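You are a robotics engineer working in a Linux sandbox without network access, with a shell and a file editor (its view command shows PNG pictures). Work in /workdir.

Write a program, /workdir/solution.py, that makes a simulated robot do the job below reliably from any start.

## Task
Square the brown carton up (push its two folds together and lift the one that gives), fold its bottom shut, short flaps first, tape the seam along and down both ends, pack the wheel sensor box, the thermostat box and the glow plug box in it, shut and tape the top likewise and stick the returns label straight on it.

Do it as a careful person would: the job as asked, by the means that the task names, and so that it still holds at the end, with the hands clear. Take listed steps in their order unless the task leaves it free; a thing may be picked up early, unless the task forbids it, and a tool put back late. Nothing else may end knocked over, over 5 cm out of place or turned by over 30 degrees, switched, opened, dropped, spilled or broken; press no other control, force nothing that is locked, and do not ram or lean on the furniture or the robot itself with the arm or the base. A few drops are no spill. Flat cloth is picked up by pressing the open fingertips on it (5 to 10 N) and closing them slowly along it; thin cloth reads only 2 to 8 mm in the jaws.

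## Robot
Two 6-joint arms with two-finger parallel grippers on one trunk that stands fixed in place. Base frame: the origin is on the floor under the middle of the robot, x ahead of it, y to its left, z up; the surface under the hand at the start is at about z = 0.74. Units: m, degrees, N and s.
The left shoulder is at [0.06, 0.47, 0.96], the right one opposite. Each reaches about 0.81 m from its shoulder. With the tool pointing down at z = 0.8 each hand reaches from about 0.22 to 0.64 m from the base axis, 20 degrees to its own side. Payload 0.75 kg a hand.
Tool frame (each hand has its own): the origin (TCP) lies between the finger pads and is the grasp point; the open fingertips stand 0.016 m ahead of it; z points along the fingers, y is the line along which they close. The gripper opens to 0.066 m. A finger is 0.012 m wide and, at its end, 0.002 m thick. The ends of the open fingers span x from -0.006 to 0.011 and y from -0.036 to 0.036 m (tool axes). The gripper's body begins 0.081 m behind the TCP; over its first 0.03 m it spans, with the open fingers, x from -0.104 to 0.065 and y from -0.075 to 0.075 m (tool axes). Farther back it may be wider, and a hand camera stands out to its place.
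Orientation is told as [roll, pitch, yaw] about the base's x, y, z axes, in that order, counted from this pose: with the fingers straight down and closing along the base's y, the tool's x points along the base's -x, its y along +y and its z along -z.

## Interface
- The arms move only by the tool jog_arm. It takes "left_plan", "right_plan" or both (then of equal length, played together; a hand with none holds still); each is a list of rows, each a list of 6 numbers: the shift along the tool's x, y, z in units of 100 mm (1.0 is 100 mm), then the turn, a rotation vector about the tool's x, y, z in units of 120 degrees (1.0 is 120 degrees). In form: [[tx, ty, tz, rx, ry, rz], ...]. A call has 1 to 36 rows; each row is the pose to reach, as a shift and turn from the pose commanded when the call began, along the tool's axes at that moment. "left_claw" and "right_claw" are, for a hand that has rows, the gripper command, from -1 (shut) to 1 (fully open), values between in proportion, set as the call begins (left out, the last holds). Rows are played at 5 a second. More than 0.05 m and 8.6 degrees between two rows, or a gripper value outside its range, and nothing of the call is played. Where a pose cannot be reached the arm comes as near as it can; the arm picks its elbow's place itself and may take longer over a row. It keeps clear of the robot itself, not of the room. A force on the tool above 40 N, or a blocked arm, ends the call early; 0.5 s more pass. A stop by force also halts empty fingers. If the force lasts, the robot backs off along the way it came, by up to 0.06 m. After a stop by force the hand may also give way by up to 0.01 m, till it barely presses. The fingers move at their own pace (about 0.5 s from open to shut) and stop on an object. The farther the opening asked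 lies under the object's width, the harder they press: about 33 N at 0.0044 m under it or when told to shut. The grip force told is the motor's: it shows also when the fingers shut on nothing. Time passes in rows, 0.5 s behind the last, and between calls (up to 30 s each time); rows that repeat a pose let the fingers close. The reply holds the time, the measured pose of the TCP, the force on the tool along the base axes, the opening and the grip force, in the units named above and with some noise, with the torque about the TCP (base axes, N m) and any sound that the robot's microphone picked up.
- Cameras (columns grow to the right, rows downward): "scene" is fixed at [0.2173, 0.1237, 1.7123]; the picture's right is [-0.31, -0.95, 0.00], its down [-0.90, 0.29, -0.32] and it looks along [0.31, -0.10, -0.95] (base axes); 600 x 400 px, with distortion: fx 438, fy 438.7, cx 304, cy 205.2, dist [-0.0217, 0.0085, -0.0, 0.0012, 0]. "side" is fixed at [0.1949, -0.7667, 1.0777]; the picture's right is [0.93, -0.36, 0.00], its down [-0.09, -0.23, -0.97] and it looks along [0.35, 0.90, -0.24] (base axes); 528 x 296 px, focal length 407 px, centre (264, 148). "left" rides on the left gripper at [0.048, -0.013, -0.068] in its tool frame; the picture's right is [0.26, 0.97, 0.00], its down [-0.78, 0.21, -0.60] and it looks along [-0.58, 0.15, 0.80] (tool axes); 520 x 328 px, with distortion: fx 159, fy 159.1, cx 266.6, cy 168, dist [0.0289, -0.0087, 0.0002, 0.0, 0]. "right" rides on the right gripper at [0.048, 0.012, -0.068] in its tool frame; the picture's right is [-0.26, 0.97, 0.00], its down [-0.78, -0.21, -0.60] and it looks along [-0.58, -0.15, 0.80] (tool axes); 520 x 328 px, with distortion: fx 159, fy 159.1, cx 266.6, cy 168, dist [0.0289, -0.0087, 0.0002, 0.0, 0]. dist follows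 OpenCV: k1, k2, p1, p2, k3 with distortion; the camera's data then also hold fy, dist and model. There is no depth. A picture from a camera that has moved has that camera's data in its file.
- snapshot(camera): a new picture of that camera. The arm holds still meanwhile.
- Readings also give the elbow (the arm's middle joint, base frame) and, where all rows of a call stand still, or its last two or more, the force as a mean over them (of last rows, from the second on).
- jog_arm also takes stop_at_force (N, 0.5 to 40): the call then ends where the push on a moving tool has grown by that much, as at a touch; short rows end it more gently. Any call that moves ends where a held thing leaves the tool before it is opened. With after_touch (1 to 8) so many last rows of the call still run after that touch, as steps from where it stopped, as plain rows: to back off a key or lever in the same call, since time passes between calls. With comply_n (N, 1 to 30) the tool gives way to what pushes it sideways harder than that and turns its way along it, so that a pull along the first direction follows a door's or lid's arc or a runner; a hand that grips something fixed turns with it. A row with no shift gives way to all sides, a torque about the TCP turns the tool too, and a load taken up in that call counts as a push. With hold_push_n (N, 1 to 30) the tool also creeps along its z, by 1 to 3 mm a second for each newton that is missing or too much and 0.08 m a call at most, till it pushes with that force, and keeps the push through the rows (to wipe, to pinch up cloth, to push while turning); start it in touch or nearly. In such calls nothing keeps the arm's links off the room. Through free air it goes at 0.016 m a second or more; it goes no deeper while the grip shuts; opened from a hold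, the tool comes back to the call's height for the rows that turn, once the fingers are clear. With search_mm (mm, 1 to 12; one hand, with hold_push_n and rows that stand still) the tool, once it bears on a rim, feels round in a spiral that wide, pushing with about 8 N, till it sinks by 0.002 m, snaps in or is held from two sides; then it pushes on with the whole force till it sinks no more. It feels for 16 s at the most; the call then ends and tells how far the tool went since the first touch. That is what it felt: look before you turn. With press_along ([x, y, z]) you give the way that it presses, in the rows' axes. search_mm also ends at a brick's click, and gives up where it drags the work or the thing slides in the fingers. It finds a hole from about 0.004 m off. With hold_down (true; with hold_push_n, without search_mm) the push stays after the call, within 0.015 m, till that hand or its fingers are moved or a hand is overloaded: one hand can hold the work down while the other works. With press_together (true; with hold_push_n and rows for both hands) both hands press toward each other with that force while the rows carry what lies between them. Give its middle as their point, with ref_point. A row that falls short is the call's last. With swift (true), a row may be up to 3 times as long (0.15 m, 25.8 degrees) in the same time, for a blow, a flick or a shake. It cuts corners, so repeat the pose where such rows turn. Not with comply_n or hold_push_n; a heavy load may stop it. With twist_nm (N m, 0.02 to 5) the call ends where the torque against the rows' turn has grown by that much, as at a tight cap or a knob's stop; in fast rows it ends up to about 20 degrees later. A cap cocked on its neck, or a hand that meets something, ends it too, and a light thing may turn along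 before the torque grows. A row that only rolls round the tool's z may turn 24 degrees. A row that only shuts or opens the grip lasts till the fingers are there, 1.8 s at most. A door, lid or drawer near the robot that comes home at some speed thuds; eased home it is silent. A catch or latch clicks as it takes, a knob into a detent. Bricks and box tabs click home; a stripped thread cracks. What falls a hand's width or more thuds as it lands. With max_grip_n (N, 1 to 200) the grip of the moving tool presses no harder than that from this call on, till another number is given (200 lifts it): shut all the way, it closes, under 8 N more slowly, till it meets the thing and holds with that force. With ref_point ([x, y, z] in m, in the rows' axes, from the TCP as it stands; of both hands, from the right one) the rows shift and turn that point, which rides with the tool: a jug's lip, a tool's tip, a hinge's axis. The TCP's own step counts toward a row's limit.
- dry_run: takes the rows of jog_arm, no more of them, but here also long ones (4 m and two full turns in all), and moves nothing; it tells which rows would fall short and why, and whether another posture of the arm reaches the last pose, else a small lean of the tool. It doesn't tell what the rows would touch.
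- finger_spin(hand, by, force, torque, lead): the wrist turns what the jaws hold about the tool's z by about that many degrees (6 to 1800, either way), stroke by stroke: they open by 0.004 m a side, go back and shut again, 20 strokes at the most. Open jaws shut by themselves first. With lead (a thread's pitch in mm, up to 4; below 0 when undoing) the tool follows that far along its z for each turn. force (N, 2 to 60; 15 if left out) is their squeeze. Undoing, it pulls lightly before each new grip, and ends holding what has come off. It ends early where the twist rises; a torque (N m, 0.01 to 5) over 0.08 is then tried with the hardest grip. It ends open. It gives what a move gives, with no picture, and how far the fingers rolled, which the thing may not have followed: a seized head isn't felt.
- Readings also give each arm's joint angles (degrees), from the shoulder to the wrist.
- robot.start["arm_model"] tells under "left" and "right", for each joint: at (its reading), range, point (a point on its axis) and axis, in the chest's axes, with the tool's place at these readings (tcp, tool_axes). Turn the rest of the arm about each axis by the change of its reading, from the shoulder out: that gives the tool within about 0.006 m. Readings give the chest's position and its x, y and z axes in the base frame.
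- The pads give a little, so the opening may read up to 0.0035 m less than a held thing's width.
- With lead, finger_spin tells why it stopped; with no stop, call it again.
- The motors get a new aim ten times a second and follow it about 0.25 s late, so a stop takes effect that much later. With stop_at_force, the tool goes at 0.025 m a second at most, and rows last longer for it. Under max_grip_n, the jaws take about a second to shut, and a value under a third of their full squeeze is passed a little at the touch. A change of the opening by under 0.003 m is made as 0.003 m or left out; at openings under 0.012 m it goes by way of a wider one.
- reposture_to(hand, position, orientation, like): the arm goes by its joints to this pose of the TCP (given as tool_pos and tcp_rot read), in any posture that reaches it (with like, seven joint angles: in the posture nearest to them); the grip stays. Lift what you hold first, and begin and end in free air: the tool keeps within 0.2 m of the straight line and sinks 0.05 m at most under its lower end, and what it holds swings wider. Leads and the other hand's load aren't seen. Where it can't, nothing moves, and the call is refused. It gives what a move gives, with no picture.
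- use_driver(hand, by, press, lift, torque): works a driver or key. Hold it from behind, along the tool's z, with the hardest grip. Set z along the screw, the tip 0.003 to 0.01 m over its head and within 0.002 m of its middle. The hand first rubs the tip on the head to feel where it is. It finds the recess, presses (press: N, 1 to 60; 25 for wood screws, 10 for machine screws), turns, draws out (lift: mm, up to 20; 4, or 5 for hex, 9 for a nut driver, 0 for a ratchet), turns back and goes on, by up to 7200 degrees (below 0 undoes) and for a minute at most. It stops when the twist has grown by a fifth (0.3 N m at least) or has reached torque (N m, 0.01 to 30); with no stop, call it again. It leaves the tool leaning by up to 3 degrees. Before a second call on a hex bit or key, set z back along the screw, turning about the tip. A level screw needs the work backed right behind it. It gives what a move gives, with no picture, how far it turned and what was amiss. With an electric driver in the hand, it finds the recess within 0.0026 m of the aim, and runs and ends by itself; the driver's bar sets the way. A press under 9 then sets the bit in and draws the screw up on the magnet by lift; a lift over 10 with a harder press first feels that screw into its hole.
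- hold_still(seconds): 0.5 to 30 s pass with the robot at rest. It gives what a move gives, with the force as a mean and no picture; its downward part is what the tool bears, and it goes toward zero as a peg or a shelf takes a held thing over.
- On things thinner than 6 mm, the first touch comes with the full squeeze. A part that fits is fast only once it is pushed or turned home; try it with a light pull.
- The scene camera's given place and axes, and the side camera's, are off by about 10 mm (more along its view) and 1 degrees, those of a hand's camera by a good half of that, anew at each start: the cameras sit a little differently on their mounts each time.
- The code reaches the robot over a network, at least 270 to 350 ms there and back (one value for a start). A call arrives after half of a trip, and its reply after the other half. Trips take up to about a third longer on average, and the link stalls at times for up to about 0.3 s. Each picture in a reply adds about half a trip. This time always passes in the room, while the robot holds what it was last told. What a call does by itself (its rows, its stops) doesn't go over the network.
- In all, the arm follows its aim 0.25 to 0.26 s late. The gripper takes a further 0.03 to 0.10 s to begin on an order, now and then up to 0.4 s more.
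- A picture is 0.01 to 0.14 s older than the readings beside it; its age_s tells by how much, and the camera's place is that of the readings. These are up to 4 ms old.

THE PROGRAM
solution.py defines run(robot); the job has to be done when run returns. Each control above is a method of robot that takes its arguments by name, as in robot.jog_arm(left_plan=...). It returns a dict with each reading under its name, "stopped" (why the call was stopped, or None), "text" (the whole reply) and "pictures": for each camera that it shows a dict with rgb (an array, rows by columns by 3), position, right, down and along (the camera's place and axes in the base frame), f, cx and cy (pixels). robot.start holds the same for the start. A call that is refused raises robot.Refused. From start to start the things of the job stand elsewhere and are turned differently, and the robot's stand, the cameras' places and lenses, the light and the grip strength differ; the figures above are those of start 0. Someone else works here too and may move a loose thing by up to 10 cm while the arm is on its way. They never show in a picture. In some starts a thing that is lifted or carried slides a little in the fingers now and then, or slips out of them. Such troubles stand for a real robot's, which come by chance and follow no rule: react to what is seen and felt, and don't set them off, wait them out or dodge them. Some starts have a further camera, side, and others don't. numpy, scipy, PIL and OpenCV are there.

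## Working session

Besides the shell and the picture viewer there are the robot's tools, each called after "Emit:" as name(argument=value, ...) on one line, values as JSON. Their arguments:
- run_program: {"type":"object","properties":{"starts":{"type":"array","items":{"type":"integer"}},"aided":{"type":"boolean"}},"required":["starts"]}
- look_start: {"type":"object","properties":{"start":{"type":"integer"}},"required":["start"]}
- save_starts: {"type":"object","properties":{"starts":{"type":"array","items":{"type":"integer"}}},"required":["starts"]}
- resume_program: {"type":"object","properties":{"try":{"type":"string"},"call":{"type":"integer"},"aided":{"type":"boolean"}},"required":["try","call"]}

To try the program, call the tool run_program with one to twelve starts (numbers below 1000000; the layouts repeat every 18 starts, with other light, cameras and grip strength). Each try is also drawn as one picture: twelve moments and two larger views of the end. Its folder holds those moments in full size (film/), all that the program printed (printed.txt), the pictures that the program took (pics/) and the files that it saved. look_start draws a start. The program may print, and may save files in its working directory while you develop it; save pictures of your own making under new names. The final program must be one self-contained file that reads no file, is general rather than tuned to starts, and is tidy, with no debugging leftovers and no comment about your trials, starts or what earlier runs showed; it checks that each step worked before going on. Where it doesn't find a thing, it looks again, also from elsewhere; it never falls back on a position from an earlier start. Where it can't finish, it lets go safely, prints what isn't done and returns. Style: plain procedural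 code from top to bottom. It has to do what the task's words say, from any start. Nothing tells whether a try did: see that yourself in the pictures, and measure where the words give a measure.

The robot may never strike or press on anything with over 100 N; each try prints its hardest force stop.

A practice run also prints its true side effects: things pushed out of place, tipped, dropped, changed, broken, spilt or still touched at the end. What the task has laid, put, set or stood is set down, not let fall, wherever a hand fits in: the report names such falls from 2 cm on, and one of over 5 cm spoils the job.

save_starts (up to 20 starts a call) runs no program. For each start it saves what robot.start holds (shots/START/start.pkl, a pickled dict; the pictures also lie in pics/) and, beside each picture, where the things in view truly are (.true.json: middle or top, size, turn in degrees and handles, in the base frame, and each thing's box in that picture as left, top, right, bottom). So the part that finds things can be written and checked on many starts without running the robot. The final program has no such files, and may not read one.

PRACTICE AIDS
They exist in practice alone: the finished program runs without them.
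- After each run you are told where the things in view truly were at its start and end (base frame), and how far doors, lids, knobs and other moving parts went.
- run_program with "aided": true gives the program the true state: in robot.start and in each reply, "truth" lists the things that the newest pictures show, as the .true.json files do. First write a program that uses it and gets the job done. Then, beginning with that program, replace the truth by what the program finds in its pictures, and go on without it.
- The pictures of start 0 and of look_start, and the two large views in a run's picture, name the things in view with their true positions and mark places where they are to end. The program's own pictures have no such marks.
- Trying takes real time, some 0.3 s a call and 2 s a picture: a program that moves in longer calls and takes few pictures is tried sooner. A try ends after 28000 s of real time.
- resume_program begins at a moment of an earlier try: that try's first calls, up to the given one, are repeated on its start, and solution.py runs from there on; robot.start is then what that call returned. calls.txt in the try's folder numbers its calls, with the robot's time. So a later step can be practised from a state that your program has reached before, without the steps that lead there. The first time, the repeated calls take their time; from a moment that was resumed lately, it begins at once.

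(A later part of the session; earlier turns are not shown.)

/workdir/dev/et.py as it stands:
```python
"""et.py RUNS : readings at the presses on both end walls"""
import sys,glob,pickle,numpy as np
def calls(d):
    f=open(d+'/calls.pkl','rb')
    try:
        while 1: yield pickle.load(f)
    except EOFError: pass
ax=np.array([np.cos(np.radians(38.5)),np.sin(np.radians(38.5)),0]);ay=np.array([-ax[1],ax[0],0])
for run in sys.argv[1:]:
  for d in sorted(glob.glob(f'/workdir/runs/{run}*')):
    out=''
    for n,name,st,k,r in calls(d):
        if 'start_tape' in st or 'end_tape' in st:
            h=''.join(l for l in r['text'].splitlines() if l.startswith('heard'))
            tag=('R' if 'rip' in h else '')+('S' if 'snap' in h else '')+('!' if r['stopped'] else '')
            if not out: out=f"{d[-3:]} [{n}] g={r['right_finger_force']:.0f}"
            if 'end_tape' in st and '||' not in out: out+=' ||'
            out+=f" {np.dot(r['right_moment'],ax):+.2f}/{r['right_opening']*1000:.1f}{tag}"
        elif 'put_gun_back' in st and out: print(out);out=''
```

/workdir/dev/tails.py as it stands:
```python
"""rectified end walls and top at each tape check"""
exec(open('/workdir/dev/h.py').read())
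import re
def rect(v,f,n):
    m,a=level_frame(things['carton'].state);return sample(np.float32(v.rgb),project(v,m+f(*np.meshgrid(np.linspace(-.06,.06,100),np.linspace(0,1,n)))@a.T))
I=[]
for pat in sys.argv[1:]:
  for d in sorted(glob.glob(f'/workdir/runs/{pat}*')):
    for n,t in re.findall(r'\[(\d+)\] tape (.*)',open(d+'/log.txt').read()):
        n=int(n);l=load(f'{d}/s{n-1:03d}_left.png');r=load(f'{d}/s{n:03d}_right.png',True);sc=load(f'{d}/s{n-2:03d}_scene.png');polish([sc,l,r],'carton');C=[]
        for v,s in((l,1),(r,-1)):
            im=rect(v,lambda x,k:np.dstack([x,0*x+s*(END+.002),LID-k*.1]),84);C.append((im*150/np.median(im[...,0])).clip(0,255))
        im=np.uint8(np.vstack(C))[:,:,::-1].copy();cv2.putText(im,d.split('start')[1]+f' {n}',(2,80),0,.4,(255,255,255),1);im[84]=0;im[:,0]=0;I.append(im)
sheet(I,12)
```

Emit:
run_program(starts=[303,308,311,312,313,314,315,316,317,318,319,320], aided=true)

```text
start 303: the program ran to its end; ended at 1501 s after 549 calls; force stops 0; side effects: none; picture: runs/126_start303/film.png
truly, at the start (base frame, m): wheel sensor box middle [0.404, 0.362, 0.758], turned 173.0 degrees; brown carton inside top [0.435, 0.065, 0.828], turned -90.0 degrees; thermostat box middle [0.462, 0.237, 0.76], turned 87.0 degrees; glow plug box middle [0.627, 0.277, 0.754], turned -83.0 degrees; returns label middle [0.405, -0.33, 0.815], turned -90.0 degrees; brown carton left bottom flap middle [0.39, 0.1, 0.749], turned to 0.0 degrees (shut 90.0, open 0.0); brown carton back bottom flap middle [0.386, -0.105, 0.752], turned to 0.0 degrees (shut 90.0, open 0.0); brown carton front bottom flap middle [0.386, 0.065, 0.742], turned to 0.0 degrees (shut 90.0, open 0.0); brown carton left wall middle [0.48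, 0.1, 0.749], turned to 2.0 degrees (shut 90.0, open 0.0); brown carton back wall middle [0.48, -0.105, 0.752], turned to 178.0 degrees (shut 90.0, open 0.0); brown carton left top flap middle [0.57, 0.1, 0.749], turned to 0.0 degrees (shut 90.0, open 0.0); brown carton front top flap middle [0.574, 0.065, 0.742], turned to 0.0 degrees (shut 90.0, open 0.0); brown carton back top flap middle [0.574, -0.105, 0.752], turned to 0.0 degrees (shut 90.0, open 0.0); label feeder middle [0.431, -0.33, 0.777], turned -90.0 degrees
truly, at the end (base frame, m): brown carton middle [0.498, -0.01, 0.792], turned -50.0 degrees; returns label middle [0.402, -0.1, 0.845], turned -140.0 degrees; label feeder middle [0.431, -0.33, 0.777], turned -90.0 degrees; brown carton back wall middle [0.369, -0.127, 0.792], turned to 92.2 degrees (shut 90.0, open 0.0); brown carton back top flap middle [0.402, -0.099, 0.843], turned to 90.2 degrees (shut 90.0, open 0.0)
truly, parts that move: brown carton left bottom flap turns from 90 (shut) to 0 (open) degrees: 0 at the start, -1.7 to 152.2 on the way, 89.7 at the end; brown carton back bottom flap turns from 90 (shut) to 0 (open) degrees: 0 at the start, 0 to 90.3 on the way, 90 at the end; brown carton front bottom flap turns from 90 (shut) to 0 (open) degrees: 0 at the start, -0.1 to 90.3 on the way, 90 at the end; brown carton left wall turns from 90 (shut) to 0 (open) degrees: 2 at the start, 2 to 135 on the way, 87.8 at the end; brown carton back wall turns from 90 (shut) to 0 (open) degrees: 178 at the start, 45 to 178 on the way, 92.2 at the end; brown carton left top flap turns from 90 (shut) to 0 (open) degrees: 0 at the start, -0.2 to 147 on the way, 90 at the end; brown carton front top flap turns from 90 (shut) to 0 (open) degrees: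 0 at the start, -0.9 to 90.3 on the way, 90.2 at the end; brown carton back top flap turns from 90 (shut) to 0 (open) degrees: 0 at the start, -3.4 to 90.3 on the way, 90.2 at the end
[159] Trouble while folding the bottom's short flaps: a short flap springs up again.
[549] The carton is packed, taped and labelled.

start 308: the program ran to its end; ended at 1321 s after 502 calls; force stops 0; side effects: none; picture: runs/126_start308/film.png
truly, at the start (base frame, m): wheel sensor box middle [0.355, 0.306, 0.758], turned 128.0 degrees; brown carton inside top [0.435, 0.065, 0.828], turned -90.0 degrees; thermostat box middle [0.467, 0.246, 0.76], turned 22.0 degrees; glow plug box middle [0.65, 0.334, 0.754], turned 60.0 degrees; returns label middle [0.405, -0.33, 0.815], turned -90.0 degrees; brown carton back bottom flap middle [0.386, -0.105, 0.752], turned to 0.0 degrees (shut 90.0, open 0.0); brown carton front bottom flap middle [0.386, 0.065, 0.742], turned to 0.0 degrees (shut 90.0, open 0.0); brown carton right bottom flap middle [0.39, -0.14, 0.745], turned to -0.0 degrees (shut 90.0, open 0.0); brown carton left bottom flap middle [0.39, 0.1, 0.749], turned to 0.0 degrees (shut 90.0, open 0.0); brown carton back wall middle [0.48, -0.105, 0.752], turned to 178.0 degrees (shut 90.0, open 0.0); brown carton left wall middle [0.48, 0.1, 0.749], turned to 2.0 degrees (shut 90.0, open 0.0); brown carton back top flap middle [0.574, -0.105, 0.752], turned to 0.0 degrees (shut 90.0, open 0.0); brown carton front top flap middle [0.574, 0.065, 0.742], turned to 0.0 degrees (shut 90.0, open 0.0); brown carton left top flap middle [0.57, 0.1, 0.749], turned to 0.0 degrees (shut 90.0, open 0.0); brown carton right top flap middle [0.57, -0.14,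 0.745], turned to -0.0 degrees (shut 90.0, open 0.0); label feeder middle [0.431, -0.33, 0.777], turned -90.0 degrees
truly, at the end (base frame, m): brown carton middle [0.505, 0.004, 0.792], turned -52.0 degrees; wheel sensor box middle [0.397, -0.087, 0.765], turned 129.0 degrees; brown carton inside top [0.437, -0.05, 0.748], turned -52.0 degrees; thermostat box middle [0.482, -0.02, 0.765], turned -52.0 degrees; glow plug box middle [0.439, -0.055, 0.761], turned -52.0 degrees; returns label middle [0.405, -0.08, 0.845], turned -143.0 degrees; label feeder middle [0.431, -0.33, 0.777], turned -90.0 degrees; brown carton back wall middle [0.373, -0.109, 0.792], turned to 92.2 degrees (shut 90.0, open 0.0); red tape gun middle [0.619, -0.423, 0.769], turned -97.0 degrees; brown carton back top flap middle [0.407, -0.082, 0.843], turned to 90.2 degrees (shut 90.0, open 0.0)
truly, parts that move: brown carton back bottom flap turns from 90 (shut) to 0 (open) degrees: 0 at the start, -1.4 to 90.3 on the way, 90 at the end; brown carton front bottom flap turns from 90 (shut) to 0 (open) degrees: 0 at the start, -1.6 to 90.3 on the way, 90 at the end; brown carton right bottom flap turns from 90 (shut) to 0 (open) degrees: -0 at the start, -0.8 to 147.4 on the way, 89.7 at the end; brown carton left bottom flap turns from 90 (shut) to 0 (open) degrees: 0 at the start, -1 to 150.3 on the way, 89.7 at the end; brown carton back wall turns from 90 (shut) to 0 (open) degrees: 178 at the start, 45 to 178 on the way, 92.2 at the end; brown carton left wall turns from 90 (shut) to 0 (open) degrees: 2 at the start, 2 to 135 on the way, 87.8 at the end; brown carton back top flap turns from 90 (shut) to 0 (open) degrees: 0 at the start, -3.4 to 90.3 on the way, 90.2 at the end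; brown carton front top flap turns from 90 (shut) to 0 (open) degrees: 0 at the start, -0.9 to 90.3 on the way, 90.2 at the end
[502] The carton is packed, taped and labelled.

start 311: the program ran to its end; ended at 1297 s after 479 calls; force stops 0; side effects: none; picture: runs/126_start311/film.png
truly, at the start (base frame, m): brown carton middle [0.48, 0.065, 0.742], turned -90.0 degrees; wheel sensor box middle [0.377, 0.348, 0.758], turned -92.0 degrees; brown carton inside top [0.435, 0.065, 0.828], turned -90.0 degrees; thermostat box middle [0.494, 0.237, 0.76], turned -141.0 degrees; glow plug box middle [0.607, 0.357, 0.754], turned -140.0 degrees; returns label middle [0.405, -0.33, 0.815], turned -90.0 degrees; brown carton back bottom flap middle [0.386, -0.105, 0.752], turned to 0.0 degrees (shut 90.0, open 0.0); brown carton right bottom flap middle [0.39, -0.14, 0.745], turned to -0.0 degrees (shut 90.0, open 0.0); brown carton back wall middle [0.48, -0.105, 0.752], turned to 178.0 degrees (shut 90.0, open 0.0); brown carton front bottom flap middle [0.386, 0.065, 0.742], turned to 0.0 degrees (shut 90.0, open 0.0); brown carton left bottom flap middle [0.39, 0.1, 0.749], turned to 0.0 degrees (shut 90.0, open 0.0); brown carton left wall middle [0.48, 0.1, 0.749], turned to 2.0 degrees (shut 90.0, open 0.0); brown carton back top flap middle [0.574, -0.105, 0.752], turned to 0.0 degrees (shut 90.0, open 0.0); brown carton right top flap middle [0.57, -0.14, 0.745], turned to -0.0 degrees (shut 90.0, open 0.0); label feeder middle [0.431, -0.33, 0.777], turned -90.0 degrees; brown carton left top flap middle [0.57, 0.1, 0.749], turned to 0.0 degrees (shut 90.0, open 0.0)
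truly, at the end (base frame, m): brown carton middle [0.494, 0.003, 0.792], turned -51.0 degrees; wheel sensor box middle [0.384, -0.086, 0.765], turned 129.0 degrees; brown carton inside top [0.426, -0.052, 0.748], turned -51.0 degrees; thermostat box middle [0.465, -0.019, 0.765], turned 128.0 degrees; glow plug box middle [0.425, -0.053, 0.761], turned 128.0 degrees; returns label middle [0.393, -0.079, 0.845], turned -142.0 degrees; label feeder middle [0.431, -0.33, 0.777], turned -90.0 degrees; brown carton back wall middle [0.36, -0.108, 0.792], turned to 91.0 degrees (shut 90.0, open 0.0)
truly, parts that move: brown carton back bottom flap turns from 90 (shut) to 0 (open) degrees: 0 at the start, 0 to 90.3 on the way, 90 at the end; brown carton right bottom flap turns from 90 (shut) to 0 (open) degrees: -0 at the start, -2.1 to 146.5 on the way, 89.7 at the end; brown carton back wall turns from 90 (shut) to 0 (open) degrees: 178 at the start, 45.4 to 178 on the way, 91 at the end; brown carton front bottom flap turns from 90 (shut) to 0 (open) degrees: 0 at the start, -0.2 to 90.3 on the way, 90 at the end; brown carton left bottom flap turns from 90 (shut) to 0 (open) degrees: 0 at the start, -1.5 to 152.1 on the way, 89.7 at the end; brown carton left wall turns from 90 (shut) to 0 (open) degrees: 2 at the start, 2 to 134.6 on the way, 89 at the end; brown carton back top flap turns from 90 (shut) to 0 (open) degrees: 0 at the start, -3 to 90.3 on the way, 90.2 at the end; brown carton right top flap turns from 90 (shut) to 0 (open) degrees: -0 at the start, -0.9 to 146.7 on the way, 89.9 at the end
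[479] The carton is packed, taped and labelled.

start 312: the program ran to its end; ended at 1543 s after 605 calls; force stops 0; side effects: none; picture: runs/126_start312/film.png
truly, at the start (base frame, m): brown carton middle [0.431, 0.033, 0.742], turned -82.0 degrees; wheel sensor box middle [0.364, 0.289, 0.758], turned 73.0 degrees; brown carton inside top [0.387, 0.027, 0.828], turned -82.0 degrees; thermostat box middle [0.494, 0.258, 0.76], turned -63.0 degrees; glow plug box middle [0.68, 0.249, 0.754], turned 13.0 degrees; returns label middle [0.43, -0.346, 0.815], turned -77.0 degrees; brown carton back bottom flap middle [0.361, -0.148, 0.752], turned to 0.0 degrees (shut 90.0, open 0.0); brown carton back wall middle [0.454, -0.136, 0.752], turned to 178.0 degrees (shut 90.0, open 0.0); brown carton front bottom flap middle [0.339, 0.02, 0.742], turned to 0.0 degrees (shut 90.0, open 0.0); brown carton left bottom flap middle [0.338, 0.055, 0.749], turned to 0.0 degrees (shut 90.0, open 0.0); brown carton left wall middle [0.427, 0.067, 0.749], turned to 2.0 degrees (shut 90.0, open 0.0); brown carton back top flap middle [0.547, -0.123, 0.752], turned to 0.0 degrees (shut 90.0, open 0.0); brown carton front top flap middle [0.524, 0.045, 0.742], turned to 0.0 degrees (shut 90.0, open 0.0); brown carton left top flap middle [0.516, 0.08, 0.749], turned to 0.0 degrees (shut 90.0, open 0.0); label feeder middle [0.455, -0.34, 0.777], turned -77.0 degrees; carton leaflet middle [0.745, -0.025, 0.873], turned -96.0 degrees
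truly, at the end (base frame, m): brown carton middle [0.495, -0.002, 0.792], turned -52.0 degrees; wheel sensor box middle [0.38, -0.088, 0.765], turned -49.0 degrees; thermostat box middle [0.471, -0.026, 0.765], turned -52.0 degrees; glow plug box middle [0.426, -0.057, 0.761], turned -50.0 degrees; returns label middle [0.397, -0.086, 0.845], turned -143.0 degrees; label feeder middle [0.455, -0.34, 0.777], turned -77.0 degrees; brown carton back wall middle [0.363, -0.115, 0.792], turned to 92.2 degrees (shut 90.0, open 0.0); brown carton back top flap middle [0.396, -0.088, 0.843], turned to 90.2 degrees (shut 90.0, open 0.0); red tape gun middle [0.615, -0.436, 0.769], turned -95.0 degrees; brown carton right top flap middle [0.476, -0.121, 0.839], turned to 90.0 degrees (shut 90.0, open 0.0)
truly, parts that move: brown carton back bottom flap turns from 90 (shut) to 0 (open) degrees: 0 at the start, -1.6 to 90.3 on the way, 90 at the end; brown carton back wall turns from 90 (shut) to 0 (open) degrees: 178 at the start, 45.1 to 178 on the way, 92.2 at the end; brown carton front bottom flap turns from 90 (shut) to 0 (open) degrees: 0 at the start, -1.6 to 90.3 on the way, 90 at the end; brown carton left bottom flap turns from 90 (shut) to 0 (open) degrees: 0 at the start, -1.5 to 148.1 on the way, 89.7 at the end; brown carton left wall turns from 90 (shut) to 0 (open) degrees: 2 at the start, 2 to 134.9 on the way, 87.8 at the end; brown carton back top flap turns from 90 (shut) to 0 (open) degrees: 0 at the start, -3.5 to 90.3 on the way, 90.2 at the end; brown carton front top flap turns from 90 (shut) to 0 (open) degrees: 0 at the start, -1.2 to 90.3 on the way, 90.2 at the end; brown carton left top flap turns from 90 (shut) to 0 (open) degrees: 0 at the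 start, -0.4 to 152.4 on the way, 92.8 at the end
[230] Trouble while shutting and taping the bottom: the tape does not lie all along the seam and down both ends.
[605] The carton is packed, taped and labelled.

start 313: the program ran to its end; ended at 1225 s after 469 calls; force stops 0; side effects: none; picture: runs/126_start313/film.png
truly, at the start (base frame, m): brown carton middle [0.455, 0.062, 0.742], turned -83.0 degrees; wheel sensor box middle [0.353, 0.289, 0.758], turned 137.0 degrees; brown carton inside top [0.41, 0.056, 0.828], turned -83.0 degrees; thermostat box middle [0.455, 0.26, 0.76], turned -87.0 degrees; glow plug box middle [0.413, 0.416, 0.754], turned 74.0 degrees; returns label middle [0.31, -0.367, 0.815], turned -94.0 degrees; brown carton back bottom flap middle [0.382, -0.118, 0.752], turned to 0.0 degrees (shut 90.0, open 0.0); brown carton right bottom flap middle [0.391, -0.153, 0.745], turned to -0.0 degrees (shut 90.0, open 0.0); brown carton back wall middle [0.476, -0.107, 0.752], turned to 178.0 degrees (shut 90.0, open 0.0); brown carton front bottom flap middle [0.361, 0.05, 0.742], turned to 0.0 degrees (shut 90.0, open 0.0); brown carton left bottom flap middle [0.361, 0.085, 0.749], turned to 0.0 degrees (shut 90.0, open 0.0); brown carton left wall middle [0.45, 0.097, 0.749], turned to 2.0 degrees (shut 90.0, open 0.0); brown carton back top flap middle [0.569, -0.095, 0.752], turned to 0.0 degrees (shut 90.0, open 0.0); brown carton front top flap middle [0.548, 0.073, 0.742], turned to 0.0 degrees (shut 90.0, open 0.0); brown carton left top flap middle [0.54, 0.108, 0.749], turned to 0.0 degrees (shut 90.0, open 0.0); label feeder middle [0.336, -0.368, 0.777], turned -94.0 degrees
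truly, at the end (base frame, m): brown carton middle [0.499, -0.002, 0.792], turned -50.0 degrees; wheel sensor box middle [0.392, -0.096, 0.765], turned 130.0 degrees; brown carton inside top [0.433, -0.058, 0.748], turned -50.0 degrees; thermostat box middle [0.474, -0.023, 0.767], turned -50.0 degrees; glow plug box middle [0.432, -0.06, 0.761], turned -49.0 degrees; returns label middle [0.402, -0.092, 0.845], turned -140.0 degrees; label feeder middle [0.336, -0.368, 0.777], turned -94.0 degrees; red tape gun middle [0.524, -0.428, 0.769], turned -105.0 degrees; brown carton back wall middle [0.37, -0.119, 0.792], turned to 92.2 degrees (shut 90.0, open 0.0); brown carton back top flap middle [0.403, -0.091, 0.843], turned to 90.2 degrees (shut 90.0, open 0.0)
truly, parts that move: brown carton back bottom flap turns from 90 (shut) to 0 (open) degrees: 0 at the start, 0 to 90.3 on the way, 90 at the end; brown carton right bottom flap turns from 90 (shut) to 0 (open) degrees: -0 at the start, -0 to 146.8 on the way, 89.7 at the end; brown carton back wall turns from 90 (shut) to 0 (open) degrees: 178 at the start, 45.5 to 178 on the way, 92.2 at the end; brown carton front bottom flap turns from 90 (shut) to 0 (open) degrees: 0 at the start, -0.2 to 90.3 on the way, 90 at the end; brown carton left bottom flap turns from 90 (shut) to 0 (open) degrees: 0 at the start, 0 to 153 on the way, 89.7 at the end; brown carton left wall turns from 90 (shut) to 0 (open) degrees: 2 at the start, 2 to 134.5 on the way, 87.8 at the end; brown carton back top flap turns from 90 (shut) to 0 (open) degrees: 0 at the start, -3.7 to 90.3 on the way, 90.2 at the end; brown carton front top flap turns from 90 (shut) to 0 (open) degrees: 0 at the start, -0.4 to 90.3 on the way, 90.2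 at the end
[469] The carton is packed, taped and labelled.

start 314: the program ran to its end; ended at 1287 s after 489 calls; force stops 0; side effects: none; picture: runs/126_start314/film.png
truly, at the start (base frame, m): brown carton middle [0.473, 0.172, 0.742], turned -88.0 degrees; wheel sensor box middle [0.354, 0.37, 0.758], turned -91.0 degrees; brown carton inside top [0.429, 0.171, 0.828], turned -88.0 degrees; thermostat box middle [0.605, 0.369, 0.76], turned 118.0 degrees; glow plug box middle [0.477, 0.395, 0.754], turned 152.0 degrees; returns label middle [0.416, -0.338, 0.815], turned -116.0 degrees; brown carton back bottom flap middle [0.384, -0.001, 0.752], turned to 0.0 degrees (shut 90.0, open 0.0); brown carton right bottom flap middle [0.389, -0.036, 0.745], turned to -0.0 degrees (shut 90.0, open 0.0); brown carton left bottom flap middle [0.382, 0.204, 0.749], turned to 0.0 degrees (shut 90.0, open 0.0); brown carton left wall middle [0.472, 0.207, 0.749], turned to 2.0 degrees (shut 90.0, open 0.0); brown carton back wall middle [0.478, 0.002, 0.752], turned to 178.0 degrees (shut 90.0, open 0.0); brown carton front bottom flap middle [0.379, 0.169, 0.742], turned to 0.0 degrees (shut 90.0, open 0.0); brown carton right wall middle [0.479, -0.033, 0.745], turned to 2.0 degrees (shut 90.0, open 0.0); brown carton left top flap middle [0.562, 0.21, 0.749], turned to 0.0 degrees (shut 90.0, open 0.0); brown carton front top flap middle [0.567, 0.175, 0.742], turned to 0.0 degrees (shut 90.0, open 0.0); brown carton back top flap middle [0.572, 0.005, 0.752], turned to 0.0 degrees (shut 90.0, open 0.0)
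truly, at the end (base frame, m): brown carton middle [0.5, 0.003, 0.792], turned -51.0 degrees; returns label middle [0.4, -0.08, 0.845], turned -142.0 degrees; label feeder middle [0.439, -0.35, 0.777], turned -116.0 degrees; brown carton back wall middle [0.369, -0.111, 0.792], turned to 92.2 degrees (shut 90.0, open 0.0); brown carton back top flap middle [0.402, -0.084, 0.843], turned to 90.2 degrees (shut 90.0, open 0.0)
truly, parts that move: brown carton back bottom flap turns from 90 (shut) to 0 (open) degrees: 0 at the start, 0 to 90.3 on the way, 90 at the end; brown carton right bottom flap turns from 90 (shut) to 0 (open) degrees: -0 at the start, -0.2 to 146.6 on the way, 89.7 at the end; brown carton left bottom flap turns from 90 (shut) to 0 (open) degrees: 0 at the start, -0.8 to 153 on the way, 89.8 at the end; brown carton left wall turns from 90 (shut) to 0 (open) degrees: 2 at the start, 2 to 135 on the way, 87.8 at the end; brown carton back wall turns from 90 (shut) to 0 (open) degrees: 178 at the start, 45 to 178 on the way, 92.2 at the end; brown carton front bottom flap turns from 90 (shut) to 0 (open) degrees: 0 at the start, 0 to 90.3 on the way, 90 at the end; brown carton right wall turns from 90 (shut) to 0 (open) degrees: 2 at the start, 2 to 135 on the way, 87.8 at the end; brown carton left top flap turns from 90 (shut) to 0 (open) degrees: 0 at the start, 0 to 151.2 on the way, 92 at the end
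[273] Trouble while packing the wheel sensor box: stopped in row 4 (left hand): the held thing left the tool; the commanded pose is now 
[489] The carton is packed, taped and labelled.

start 315: the program ran to its end; ended at 1274 s after 470 calls; force stops 0; side effects: none; picture: runs/126_start315/film.png
truly, at the start (base frame, m): wheel sensor box middle [0.595, 0.383, 0.758], turned -8.0 degrees; brown carton inside top [0.435, 0.065, 0.828], turned -90.0 degrees; thermostat box middle [0.481, 0.369, 0.76], turned -150.0 degrees; glow plug box middle [0.596, 0.251, 0.754], turned -46.0 degrees; returns label middle [0.405, -0.33, 0.815], turned -90.0 degrees; brown carton back bottom flap middle [0.386, -0.105, 0.752], turned to 0.0 degrees (shut 90.0, open 0.0); brown carton right bottom flap middle [0.39, -0.14, 0.745], turned to -0.0 degrees (shut 90.0, open 0.0); brown carton front bottom flap middle [0.386, 0.065, 0.742], turned to 0.0 degrees (shut 90.0, open 0.0); brown carton left bottom flap middle [0.39, 0.1, 0.749], turned to 0.0 degrees (shut 90.0, open 0.0); brown carton back wall middle [0.48, -0.105, 0.752], turned to 178.0 degrees (shut 90.0, open 0.0); brown carton left wall middle [0.48, 0.1, 0.749], turned to 2.0 degrees (shut 90.0, open 0.0); brown carton left top flap middle [0.57, 0.1, 0.749], turned to 0.0 degrees (shut 90.0, open 0.0); label feeder middle [0.431, -0.33, 0.777], turned -90.0 degrees; brown carton back top flap middle [0.574, -0.105, 0.752], turned to 0.0 degrees (shut 90.0, open 0.0); brown carton front top flap middle [0.574, 0.065, 0.742], turned to 0.0 degrees (shut 90.0, open 0.0)
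truly, at the end (base frame, m): brown carton middle [0.502, 0.003, 0.792], turned -51.0 degrees; wheel sensor box middle [0.392, -0.087, 0.765], turned -51.0 degrees; brown carton inside top [0.434, -0.051, 0.748], turned -51.0 degrees; thermostat box middle [0.478, -0.02, 0.765], turned 128.0 degrees; glow plug box middle [0.434, -0.055, 0.761], turned -51.0 degrees; returns label middle [0.405, -0.08, 0.845], turned -143.0 degrees; label feeder middle [0.431, -0.33, 0.777], turned -90.0 degrees; brown carton back wall middle [0.37, -0.11, 0.792], turned to 92.2 degrees (shut 90.0, open 0.0); red tape gun middle [0.62, -0.429, 0.769], turned -97.0 degrees
truly, parts that move: brown carton back bottom flap turns from 90 (shut) to 0 (open) degrees: 0 at the start, 0 to 90.3 on the way, 90 at the end; brown carton right bottom flap turns from 90 (shut) to 0 (open) degrees: -0 at the start, -0.2 to 147 on the way, 89.7 at the end; brown carton front bottom flap turns from 90 (shut) to 0 (open) degrees: 0 at the start, 0 to 90.3 on the way, 90 at the end; brown carton left bottom flap turns from 90 (shut) to 0 (open) degrees: 0 at the start, -0.4 to 153.3 on the way, 89.7 at the end; brown carton back wall turns from 90 (shut) to 0 (open) degrees: 178 at the start, 45 to 178 on the way, 92.2 at the end; brown carton left wall turns from 90 (shut) to 0 (open) degrees: 2 at the start, 2 to 135 on the way, 87.8 at the end; brown carton left top flap turns from 90 (shut) to 0 (open) degrees: 0 at the start, -0.5 to 149.1 on the way, 90.7 at the end; brown carton back top flap turns from 90 (shut) to 0 (open) degrees: 0 at the start, -2.8 to 90.3 on the way, 90.2 at the end
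[470] The carton is packed, taped and labelled.

start 316: the program ran to its end; ended at 1408 s after 514 calls; force stops 0; side effects: none; picture: runs/126_start316/film.png
truly, at the start (base frame, m): brown carton middle [0.48, 0.065, 0.742], turned -90.0 degrees; wheel sensor box middle [0.423, 0.237, 0.758], turned -172.0 degrees; brown carton inside top [0.435, 0.065, 0.828], turned -90.0 degrees; thermostat box middle [0.47, 0.325, 0.76], turned -157.0 degrees; glow plug box middle [0.597, 0.332, 0.754], turned -98.0 degrees; returns label middle [0.405, -0.33, 0.815], turned -90.0 degrees; brown carton back bottom flap middle [0.386, -0.105, 0.752], turned to 0.0 degrees (shut 90.0, open 0.0); brown carton right bottom flap middle [0.39, -0.14, 0.745], turned to -0.0 degrees (shut 90.0, open 0.0); brown carton front bottom flap middle [0.386, 0.065, 0.742], turned to 0.0 degrees (shut 90.0, open 0.0); brown carton back wall middle [0.48, -0.105, 0.752], turned to 178.0 degrees (shut 90.0, open 0.0); brown carton left bottom flap middle [0.39, 0.1, 0.749], turned to 0.0 degrees (shut 90.0, open 0.0); brown carton left wall middle [0.48, 0.1, 0.749], turned to 2.0 degrees (shut 90.0, open 0.0); brown carton back top flap middle [0.574, -0.105, 0.752], turned to 0.0 degrees (shut 90.0, open 0.0); brown carton front top flap middle [0.574, 0.065, 0.742], turned to 0.0 degrees (shut 90.0, open 0.0); label feeder middle [0.431, -0.33, 0.777], turned -90.0 degrees; brown carton left top flap middle [0.57, 0.1, 0.749], turned to 0.0 degrees (shut 90.0, open 0.0)
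truly, at the end (base frame, m): brown carton middle [0.511, 0.01, 0.792], turned -54.0 degrees; wheel sensor box middle [0.4, -0.075, 0.765], turned 126.0 degrees; brown carton inside top [0.441, -0.041, 0.748], turned -54.0 degrees; thermostat box middle [0.486, -0.012, 0.765], turned 126.0 degrees; glow plug box middle [0.443, -0.046, 0.761], turned 126.0 degrees; returns label middle [0.41, -0.07, 0.845], turned -144.0 degrees; label feeder middle [0.431, -0.33, 0.777], turned -90.0 degrees; brown carton back wall middle [0.374, -0.097, 0.792], turned to 92.2 degrees (shut 90.0, open 0.0)
truly, parts that move: brown carton back bottom flap turns from 90 (shut) to 0 (open) degrees: 0 at the start, -0.1 to 90.3 on the way, 90 at the end; brown carton right bottom flap turns from 90 (shut) to 0 (open) degrees: -0 at the start, -0.6 to 146.7 on the way, 89.7 at the end; brown carton front bottom flap turns from 90 (shut) to 0 (open) degrees: 0 at the start, -0.6 to 90.3 on the way, 90 at the end; brown carton back wall turns from 90 (shut) to 0 (open) degrees: 178 at the start, 45 to 178 on the way, 92.2 at the end; brown carton left bottom flap turns from 90 (shut) to 0 (open) degrees: 0 at the start, -0.8 to 152.7 on the way, 89.7 at the end; brown carton left wall turns from 90 (shut) to 0 (open) degrees: 2 at the start, 2 to 135 on the way, 87.8 at the end; brown carton back top flap turns from 90 (shut) to 0 (open) degrees: 0 at the start, -3.4 to 90.3 on the way, 90.2 at the end; brown carton front top flap turns from 90 (shut) to 0 (open) degrees: 0 at the start, -1.1 to 90.3 on the way, 90.2 at the end
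[514] The carton is packed, taped and labelled.

start 317: the program ran to its end; ended at 1531 s after 572 calls; force stops 0; side effects: none; picture: runs/126_start317/film.png
truly, at the start (base frame, m): brown carton middle [0.383, 0.058, 0.742], turned -67.0 degrees; wheel sensor box middle [0.275, 0.307, 0.758], turned -81.0 degrees; brown carton inside top [0.342, 0.041, 0.828], turned -67.0 degrees; thermostat box middle [0.401, 0.259, 0.76], turned -73.0 degrees; glow plug box middle [0.406, 0.43, 0.754], turned 145.0 degrees; returns label middle [0.309, -0.347, 0.815], turned -80.0 degrees; brown carton front bottom flap middle [0.296, 0.022, 0.742], turned to 0.0 degrees (shut 90.0, open 0.0); brown carton back bottom flap middle [0.362, -0.135, 0.752], turned to 0.0 degrees (shut 90.0, open 0.0); brown carton left bottom flap middle [0.286, 0.056, 0.749], turned to 0.0 degrees (shut 90.0, open 0.0); brown carton back wall middle [0.449, -0.099, 0.752], turned to 178.0 degrees (shut 90.0, open 0.0); brown carton left wall middle [0.369, 0.09, 0.749], turned to 2.0 degrees (shut 90.0, open 0.0); brown carton left top flap middle [0.452, 0.125, 0.749], turned to 0.0 degrees (shut 90.0, open 0.0); brown carton front top flap middle [0.469, 0.094, 0.742], turned to 0.0 degrees (shut 90.0, open 0.0); brown carton back top flap middle [0.535, -0.062, 0.752], turned to 0.0 degrees (shut 90.0, open 0.0); label feeder middle [0.335, -0.343, 0.777], turned -80.0 degrees
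truly, at the end (base frame, m): brown carton middle [0.497, -0.011, 0.792], turned -51.0 degrees; returns label middle [0.397, -0.097, 0.845], turned -141.0 degrees; label feeder middle [0.335, -0.343, 0.777], turned -80.0 degrees; red tape gun middle [0.505, -0.427, 0.769], turned -107.0 degrees; brown carton back wall middle [0.365, -0.124, 0.792], turned to 92.1 degrees (shut 90.0, open 0.0); brown carton back top flap middle [0.399, -0.097, 0.843], turned to 90.2 degrees (shut 90.0, open 0.0); brown carton right top flap middle [0.479, -0.13, 0.839], turned to 90.0 degrees (shut 90.0, open 0.0)
truly, parts that move: brown carton front bottom flap turns from 90 (shut) to 0 (open) degrees: 0 at the start, -0.7 to 90.3 on the way, 90 at the end; brown carton back bottom flap turns from 90 (shut) to 0 (open) degrees: 0 at the start, -0.4 to 90.3 on the way, 90 at the end; brown carton left bottom flap turns from 90 (shut) to 0 (open) degrees: 0 at the start, -0.2 to 152.7 on the way, 89.7 at the end; brown carton back wall turns from 90 (shut) to 0 (open) degrees: 178 at the start, 45 to 178 on the way, 92.1 at the end; brown carton left wall turns from 90 (shut) to 0 (open) degrees: 2 at the start, 2 to 135 on the way, 87.9 at the end; brown carton left top flap turns from 90 (shut) to 0 (open) degrees: 0 at the start, -0.1 to 149.4 on the way, 90.8 at the end; brown carton front top flap turns from 90 (shut) to 0 (open) degrees: 0 at the start, -1.4 to 90.3 on the way, 90.2 at the end; brown carton back top flap turns from 90 (shut) to 0 (open) degrees: 0 at the start, -3.6 to 90.3 on the way, 90.2 at the end
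[444] Trouble while shutting and taping the top: stopped in row 6 (right hand): the held thing left the tool; the commanded pose is now 
[572] The carton is packed, taped and labelled.

start 318: the program ran to its end; ended at 1404 s after 523 calls; force stops 0; side effects: none; picture: runs/126_start318/film.png
truly, at the start (base frame, m): brown carton middle [0.48, 0.065, 0.742], turned -90.0 degrees; wheel sensor box middle [0.428, 0.38, 0.758], turned -163.0 degrees; brown carton inside top [0.435, 0.065, 0.828], turned -90.0 degrees; thermostat box middle [0.455, 0.254, 0.76], turned 81.0 degrees; glow plug box middle [0.575, 0.259, 0.754], turned -76.0 degrees; returns label middle [0.405, -0.33, 0.815], turned -90.0 degrees; brown carton back bottom flap middle [0.386, -0.105, 0.752], turned to 0.0 degrees (shut 90.0, open 0.0); brown carton front bottom flap middle [0.386, 0.065, 0.742], turned to 0.0 degrees (shut 90.0, open 0.0); brown carton back wall middle [0.48, -0.105, 0.752], turned to 178.0 degrees (shut 90.0, open 0.0); brown carton left bottom flap middle [0.39, 0.1, 0.749], turned to 0.0 degrees (shut 90.0, open 0.0); brown carton left wall middle [0.48, 0.1, 0.749], turned to 2.0 degrees (shut 90.0, open 0.0); brown carton back top flap middle [0.574, -0.105, 0.752], turned to 0.0 degrees (shut 90.0, open 0.0); brown carton right top flap middle [0.57, -0.14, 0.745], turned to -0.0 degrees (shut 90.0, open 0.0); brown carton front top flap middle [0.574, 0.065, 0.742], turned to 0.0 degrees (shut 90.0, open 0.0); brown carton left top flap middle [0.57, 0.1, 0.749], turned to 0.0 degrees (shut 90.0, open 0.0); label feeder middle [0.431, -0.33, 0.777], turned -90.0 degrees
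truly, at the end (base frame, m): brown carton middle [0.522, -0.003, 0.792], turned -51.0 degrees; returns label middle [0.425, -0.089, 0.845], turned -144.0 degrees; label feeder middle [0.431, -0.33, 0.777], turned -90.0 degrees; brown carton back wall middle [0.39, -0.116, 0.792], turned to 91.7 degrees (shut 90.0, open 0.0); red tape gun middle [0.62, -0.405, 0.769], turned -98.0 degrees
truly, parts that move: brown carton back bottom flap turns from 90 (shut) to 0 (open) degrees: 0 at the start, -0.3 to 90.3 on the way, 90 at the end; brown carton front bottom flap turns from 90 (shut) to 0 (open) degrees: 0 at the start, -0.8 to 90.3 on the way, 90 at the end; brown carton back wall turns from 90 (shut) to 0 (open) degrees: 178 at the start, 45 to 178 on the way, 91.7 at the end; brown carton left bottom flap turns from 90 (shut) to 0 (open) degrees: 0 at the start, -0.6 to 149.1 on the way, 89.7 at the end; brown carton left wall turns from 90 (shut) to 0 (open) degrees: 2 at the start, 2 to 135 on the way, 88.3 at the end; brown carton back top flap turns from 90 (shut) to 0 (open) degrees: 0 at the start, -3.4 to 90.3 on the way, 90.2 at the end; brown carton right top flap turns from 90 (shut) to 0 (open) degrees: -0 at the start, -0.7 to 146.7 on the way, 89.9 at the end; brown carton front top flap turns from 90 (shut) to 0 (open) degrees: 0 at the start, -0.4 to 90.3 on the way, 90.2 at the end
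[308] Trouble while packing the thermostat box: stopped in row 4 (left hand): the held thing left the tool; the commanded pose is now th
[367] Trouble while packing the glow plug box: stopped in row 4 (left hand): the held thing left the tool; the commanded pose is now the
[523] The carton is packed, taped and labelled.

start 319: the program ran to its end; ended at 1340 s after 502 calls; force stops 0; side effects: none; picture: runs/126_start319/film.png
truly, at the start (base frame, m): brown carton middle [0.48, 0.065, 0.742], turned -90.0 degrees; wheel sensor box middle [0.371, 0.366, 0.758], turned -170.0 degrees; brown carton inside top [0.435, 0.065, 0.828], turned -90.0 degrees; thermostat box middle [0.494, 0.252, 0.76], turned -161.0 degrees; glow plug box middle [0.635, 0.346, 0.754], turned -85.0 degrees; returns label middle [0.405, -0.33, 0.815], turned -90.0 degrees; brown carton back bottom flap middle [0.386, -0.105, 0.752], turned to 0.0 degrees (shut 90.0, open 0.0); brown carton right bottom flap middle [0.39, -0.14, 0.745], turned to -0.0 degrees (shut 90.0, open 0.0); brown carton back wall middle [0.48, -0.105, 0.752], turned to 178.0 degrees (shut 90.0, open 0.0); brown carton front bottom flap middle [0.386, 0.065, 0.742], turned to 0.0 degrees (shut 90.0, open 0.0); brown carton left bottom flap middle [0.39, 0.1, 0.749], turned to 0.0 degrees (shut 90.0, open 0.0); brown carton left wall middle [0.48, 0.1, 0.749], turned to 2.0 degrees (shut 90.0, open 0.0); brown carton back top flap middle [0.574, -0.105, 0.752], turned to 0.0 degrees (shut 90.0, open 0.0); label feeder middle [0.431, -0.33, 0.777], turned -90.0 degrees; brown carton front top flap middle [0.574, 0.065, 0.742], turned to 0.0 degrees (shut 90.0, open 0.0); brown carton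 left top flap middle [0.57, 0.1, 0.749], turned to 0.0 degrees (shut 90.0, open 0.0)
truly, at the end (base frame, m): brown carton middle [0.509, 0.003, 0.792], turned -54.0 degrees; wheel sensor box middle [0.394, -0.08, 0.765], turned 129.0 degrees; brown carton inside top [0.439, -0.048, 0.748], turned -54.0 degrees; thermostat box middle [0.478, -0.017, 0.765], turned 126.0 degrees; glow plug box middle [0.438, -0.051, 0.761], turned -54.0 degrees; returns label middle [0.405, -0.077, 0.845], turned -144.0 degrees; label feeder middle [0.431, -0.33, 0.777], turned -90.0 degrees; brown carton back wall middle [0.372, -0.104, 0.792], turned to 92.2 degrees (shut 90.0, open 0.0)
truly, parts that move: brown carton back bottom flap turns from 90 (shut) to 0 (open) degrees: 0 at the start, 0 to 90.3 on the way, 90 at the end; brown carton right bottom flap turns from 90 (shut) to 0 (open) degrees: -0 at the start, -0.2 to 146.6 on the way, 89.7 at the end; brown carton back wall turns from 90 (shut) to 0 (open) degrees: 178 at the start, 45 to 178 on the way, 92.2 at the end; brown carton front bottom flap turns from 90 (shut) to 0 (open) degrees: 0 at the start, 0 to 90.3 on the way, 90 at the end; brown carton left bottom flap turns from 90 (shut) to 0 (open) degrees: 0 at the start, 0 to 152.7 on the way, 89.7 at the end; brown carton left wall turns from 90 (shut) to 0 (open) degrees: 2 at the start, 2 to 135 on the way, 87.8 at the end; brown carton back top flap turns from 90 (shut) to 0 (open) degrees: 0 at the start, -2.9 to 90.3 on the way, 90.2 at the end; brown carton front top flap turns from 90 (shut) to 0 (open) degrees: 0 at the start, 0 to 90.3 on the way, 90.2 at the end
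[502] The carton is packed, taped and labelled.

start 320: the program ran to its end; ended at 1341 s after 493 calls; force stops 0; side effects: none; picture: runs/126_start320/film.png
truly, at the start (base frame, m): brown carton middle [0.471, 0.049, 0.742], turned -95.0 degrees; wheel sensor box middle [0.401, 0.359, 0.758], turned -11.0 degrees; brown carton inside top [0.427, 0.053, 0.828], turned -95.0 degrees; thermostat box middle [0.42, 0.247, 0.76], turned 171.0 degrees; glow plug box middle [0.532, 0.361, 0.754], turned -124.0 degrees; returns label middle [0.415, -0.321, 0.815], turned -92.0 degrees; brown carton back bottom flap middle [0.362, -0.112, 0.752], turned to 0.0 degrees (shut 90.0, open 0.0); brown carton back wall middle [0.455, -0.12, 0.752], turned to 178.0 degrees (shut 90.0, open 0.0); brown carton front bottom flap middle [0.378, 0.058, 0.742], turned to 0.0 degrees (shut 90.0, open 0.0); brown carton left bottom flap middle [0.385, 0.092, 0.749], turned to 0.0 degrees (shut 90.0, open 0.0); brown carton back top flap middle [0.549, -0.129, 0.752], turned to 0.0 degrees (shut 90.0, open 0.0); label feeder middle [0.441, -0.322, 0.777], turned -92.0 degrees; brown carton left wall middle [0.475, 0.084, 0.749], turned to 2.0 degrees (shut 90.0, open 0.0); brown carton front top flap middle [0.565, 0.04, 0.742], turned to 0.0 degrees (shut 90.0, open 0.0); brown carton left top flap middle [0.564, 0.075, 0.749], turned to 0.0 degrees (shut 90.0, open 0.0)
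truly, at the end (base frame, m): brown carton middle [0.509, 0.003, 0.792], turned -53.0 degrees; wheel sensor box middle [0.398, -0.085, 0.765], turned -52.0 degrees; brown carton inside top [0.44, -0.05, 0.748], turned -53.0 degrees; thermostat box middle [0.486, -0.024, 0.765], turned 125.0 degrees; glow plug box middle [0.439, -0.052, 0.761], turned 127.0 degrees; returns label middle [0.408, -0.075, 0.845], turned -142.0 degrees; label feeder middle [0.441, -0.322, 0.777], turned -92.0 degrees; brown carton back wall middle [0.375, -0.108, 0.792], turned to 92.2 degrees (shut 90.0, open 0.0)
truly, parts that move: brown carton back bottom flap turns from 90 (shut) to 0 (open) degrees: 0 at the start, 0 to 90.3 on the way, 90 at the end; brown carton back wall turns from 90 (shut) to 0 (open) degrees: 178 at the start, 45 to 178 on the way, 92.2 at the end; brown carton front bottom flap turns from 90 (shut) to 0 (open) degrees: 0 at the start, -1.6 to 90.3 on the way, 90 at the end; brown carton left bottom flap turns from 90 (shut) to 0 (open) degrees: 0 at the start, -0.4 to 153.1 on the way, 89.7 at the end; brown carton back top flap turns from 90 (shut) to 0 (open) degrees: 0 at the start, -2.9 to 90.3 on the way, 90.3 at the end; brown carton left wall turns from 90 (shut) to 0 (open) degrees: 2 at the start, 2 to 135 on the way, 87.8 at the end; brown carton front top flap turns from 90 (shut) to 0 (open) degrees: 0 at the start, 0 to 90.3 on the way, 90.2 at the end; brown carton left top flap turns from 90 (shut) to 0 (open) degrees: 0 at the start, -0.7 to 149.2 on the way, 90.7 at the end
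[493] The carton is packed, taped and labelled.
```

```bash
cd /workdir; python3 dev/et.py 126 2>&1 | cut -c1-200 | head -80; python3 dev/tails.py 126
```

```text
303 [202] g=25 +0.05/22.0 -0.92/26.0R || +0.38/21.6 +0.72/24.8R +0.65/24.8 +0.81/24.8 +0.86/24.8 +0.80/24.8S +0.25/24.8 +0.19/24.0
303 [467] g=25 +0.06/22.0 -0.97/25.6R || +0.35/22.0 +0.90/24.4R +0.80/24.4 +0.84/24.8 +0.91/24.8 +1.03/24.8S +0.20/24.4 +0.19/23.6
308 [186] g=26 +0.04/21.8 -0.98/25.4R || +0.37/21.6 +0.70/25.0R +0.61/25.0 +0.76/25.0 +0.88/25.0S +0.20/23.5 +0.11/23.5
308 [421] g=26 +0.06/21.6 -0.94/25.2R || +0.33/21.6 +0.78/25.0R +0.75/25.0R +0.85/25.0 +0.78/25.2S +0.22/24.7 +0.15/24.0
311 [161] g=26 +0.06/21.8 -0.87/26.2R || +0.40/21.7 +0.86/25.0R +0.73/25.0 +0.68/25.0 +0.66/25.0S +0.27/23.6 +0.22/22.8
311 [398] g=26 +0.06/21.8 -0.79/25.8R || +0.39/21.7 +0.84/25.4R +0.76/25.4 +0.87/25.4 +0.89/25.4S +0.18/23.8 +0.24/22.8
312 [186] g=33 +0.04/21.8 -1.00/24.0R || +0.36/21.8 -0.45/22.0R -0.40/21.8 -0.16/21.8 +0.15/21.8 +0.50/22.0 +0.55/22.2S +0.22/21.8 +0.20/21.8
312 [281] g=33 +0.06/21.8 -0.94/23.5R || +0.32/21.8 +0.73/23.1R +0.66/23.1 +0.50/23.1 +0.69/23.1S +0.21/23.1 +0.15/22.9
312 [523] g=33 +0.10/21.8 -0.97/23.8R || +0.33/21.8 +0.85/22.7R +0.79/22.7 +0.78/22.7 +0.89/22.9 +0.93/23.1S +0.18/23.1 +0.15/22.7
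313 [163] g=32 -0.01/21.7 -0.93/23.8R || +0.31/21.7 +0.75/22.5R +0.72/22.6R +0.83/22.6 +0.82/22.6 +0.96/22.6S +0.19/22.6 +0.21/22.6
313 [388] g=32 +0.07/21.7 -1.00/24.0R || +0.35/21.7 +0.92/23.2R +0.77/23.2R +0.84/23.2 +0.89/23.2 +0.98/23.4S +0.19/23.2 +0.13/22.9
314 [163] g=33 -0.00/21.9 -0.87/23.5R || +0.36/21.9 +0.63/23.2R +0.60/23.2 +0.74/23.2 +0.72/23.2S +0.24/23.0 +0.22/22.3
314 [407] g=33 +0.04/21.9 -0.94/23.5R || +0.35/21.9 +0.89/22.8R +0.77/22.8 +0.97/22.8 +0.95/23.0 +1.02/23.0S +0.19/23.0 +0.18/22.3
315 [161] g=24 +0.02/21.8 -0.83/26.3R || +0.34/21.8 +0.78/25.5R +0.60/25.5 +0.73/25.5 +0.68/25.5 +0.79/25.5S +0.22/24.2 +0.20/23.1
315 [389] g=24 +0.04/21.8 -0.81/26.0R || +0.36/21.8 +0.85/26.3R +0.62/26.3 +0.76/26.3 +0.75/26.3S +0.22/24.2 +0.18/23.1
316 [185] g=33 +0.01/21.8 -1.00/23.8R || +0.35/21.8 +0.71/22.1R +0.63/22.1 +0.74/22.1 +0.77/22.1 +0.81/22.4RS +0.25/22.4 +0.08/22.4
316 [431] g=33 -0.00/21.8 -0.98/23.8R || +0.33/21.8 +0.83/22.4R +0.76/22.4 +0.87/22.4 +0.97/22.4 +0.95/22.8S +0.18/22.8 +0.17/22.8 +0.16/22.8
317 [185] g=33 +0.04/21.7 -0.88/23.7R || +0.35/21.7 +0.93/22.6R +0.56/22.6 +0.71/22.6 +0.73/22.6S +0.23/22.5 +0.18/22.3
317 [490] g=33 +0.04/21.7 -1.00/23.8R || +0.33/21.7 +0.76/22.9R +0.69/22.9 +0.91/22.9 +0.91/22.9 +0.87/23.1S +0.22/23.1 +0.20/22.9
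318 [163] g=33 +0.02/21.8 -1.02/23.4R || +0.34/21.8 +0.58/21.8R +0.66/21.8 +0.83/22.0 +0.89/22.1 +0.71/22.2S +0.20/22.2 +0.20/22.2
318 [441] g=33 +0.02/21.8 -1.09/23.4R || +0.32/21.8 +0.83/22.4R +0.77/22.4 +0.95/22.6 +1.02/22.6 +1.04/22.6S +0.21/22.6 +0.17/22.6
319 [186] g=33 +0.08/21.8 -0.87/23.5R || +0.35/21.8 +0.79/23.5R +0.70/23.5 +0.74/23.5 +0.69/23.5S +0.25/22.8 +0.24/22.1
319 [420] g=33 -0.01/21.8 -0.87/23.8R || +0.32/21.8 +0.83/23.3R +0.84/23.3R +0.80/23.5 +0.92/23.5 +0.89/23.5S +0.23/22.6 +0.18/22.1
320 [163] g=21 +0.06/21.8 -0.90/26.8R || +0.39/21.8 +0.90/26.5R +0.85/26.5 +0.88/26.5 +0.80/26.5S +0.22/24.4 +0.21/23.4
320 [412] g=24 +0.07/21.8 -0.95/26.5R || +0.32/21.8 +0.87/26.0R +0.67/26.0 +0.81/26.0 +0.83/26.0S +0.22/24.2 +0.16/23.1
```

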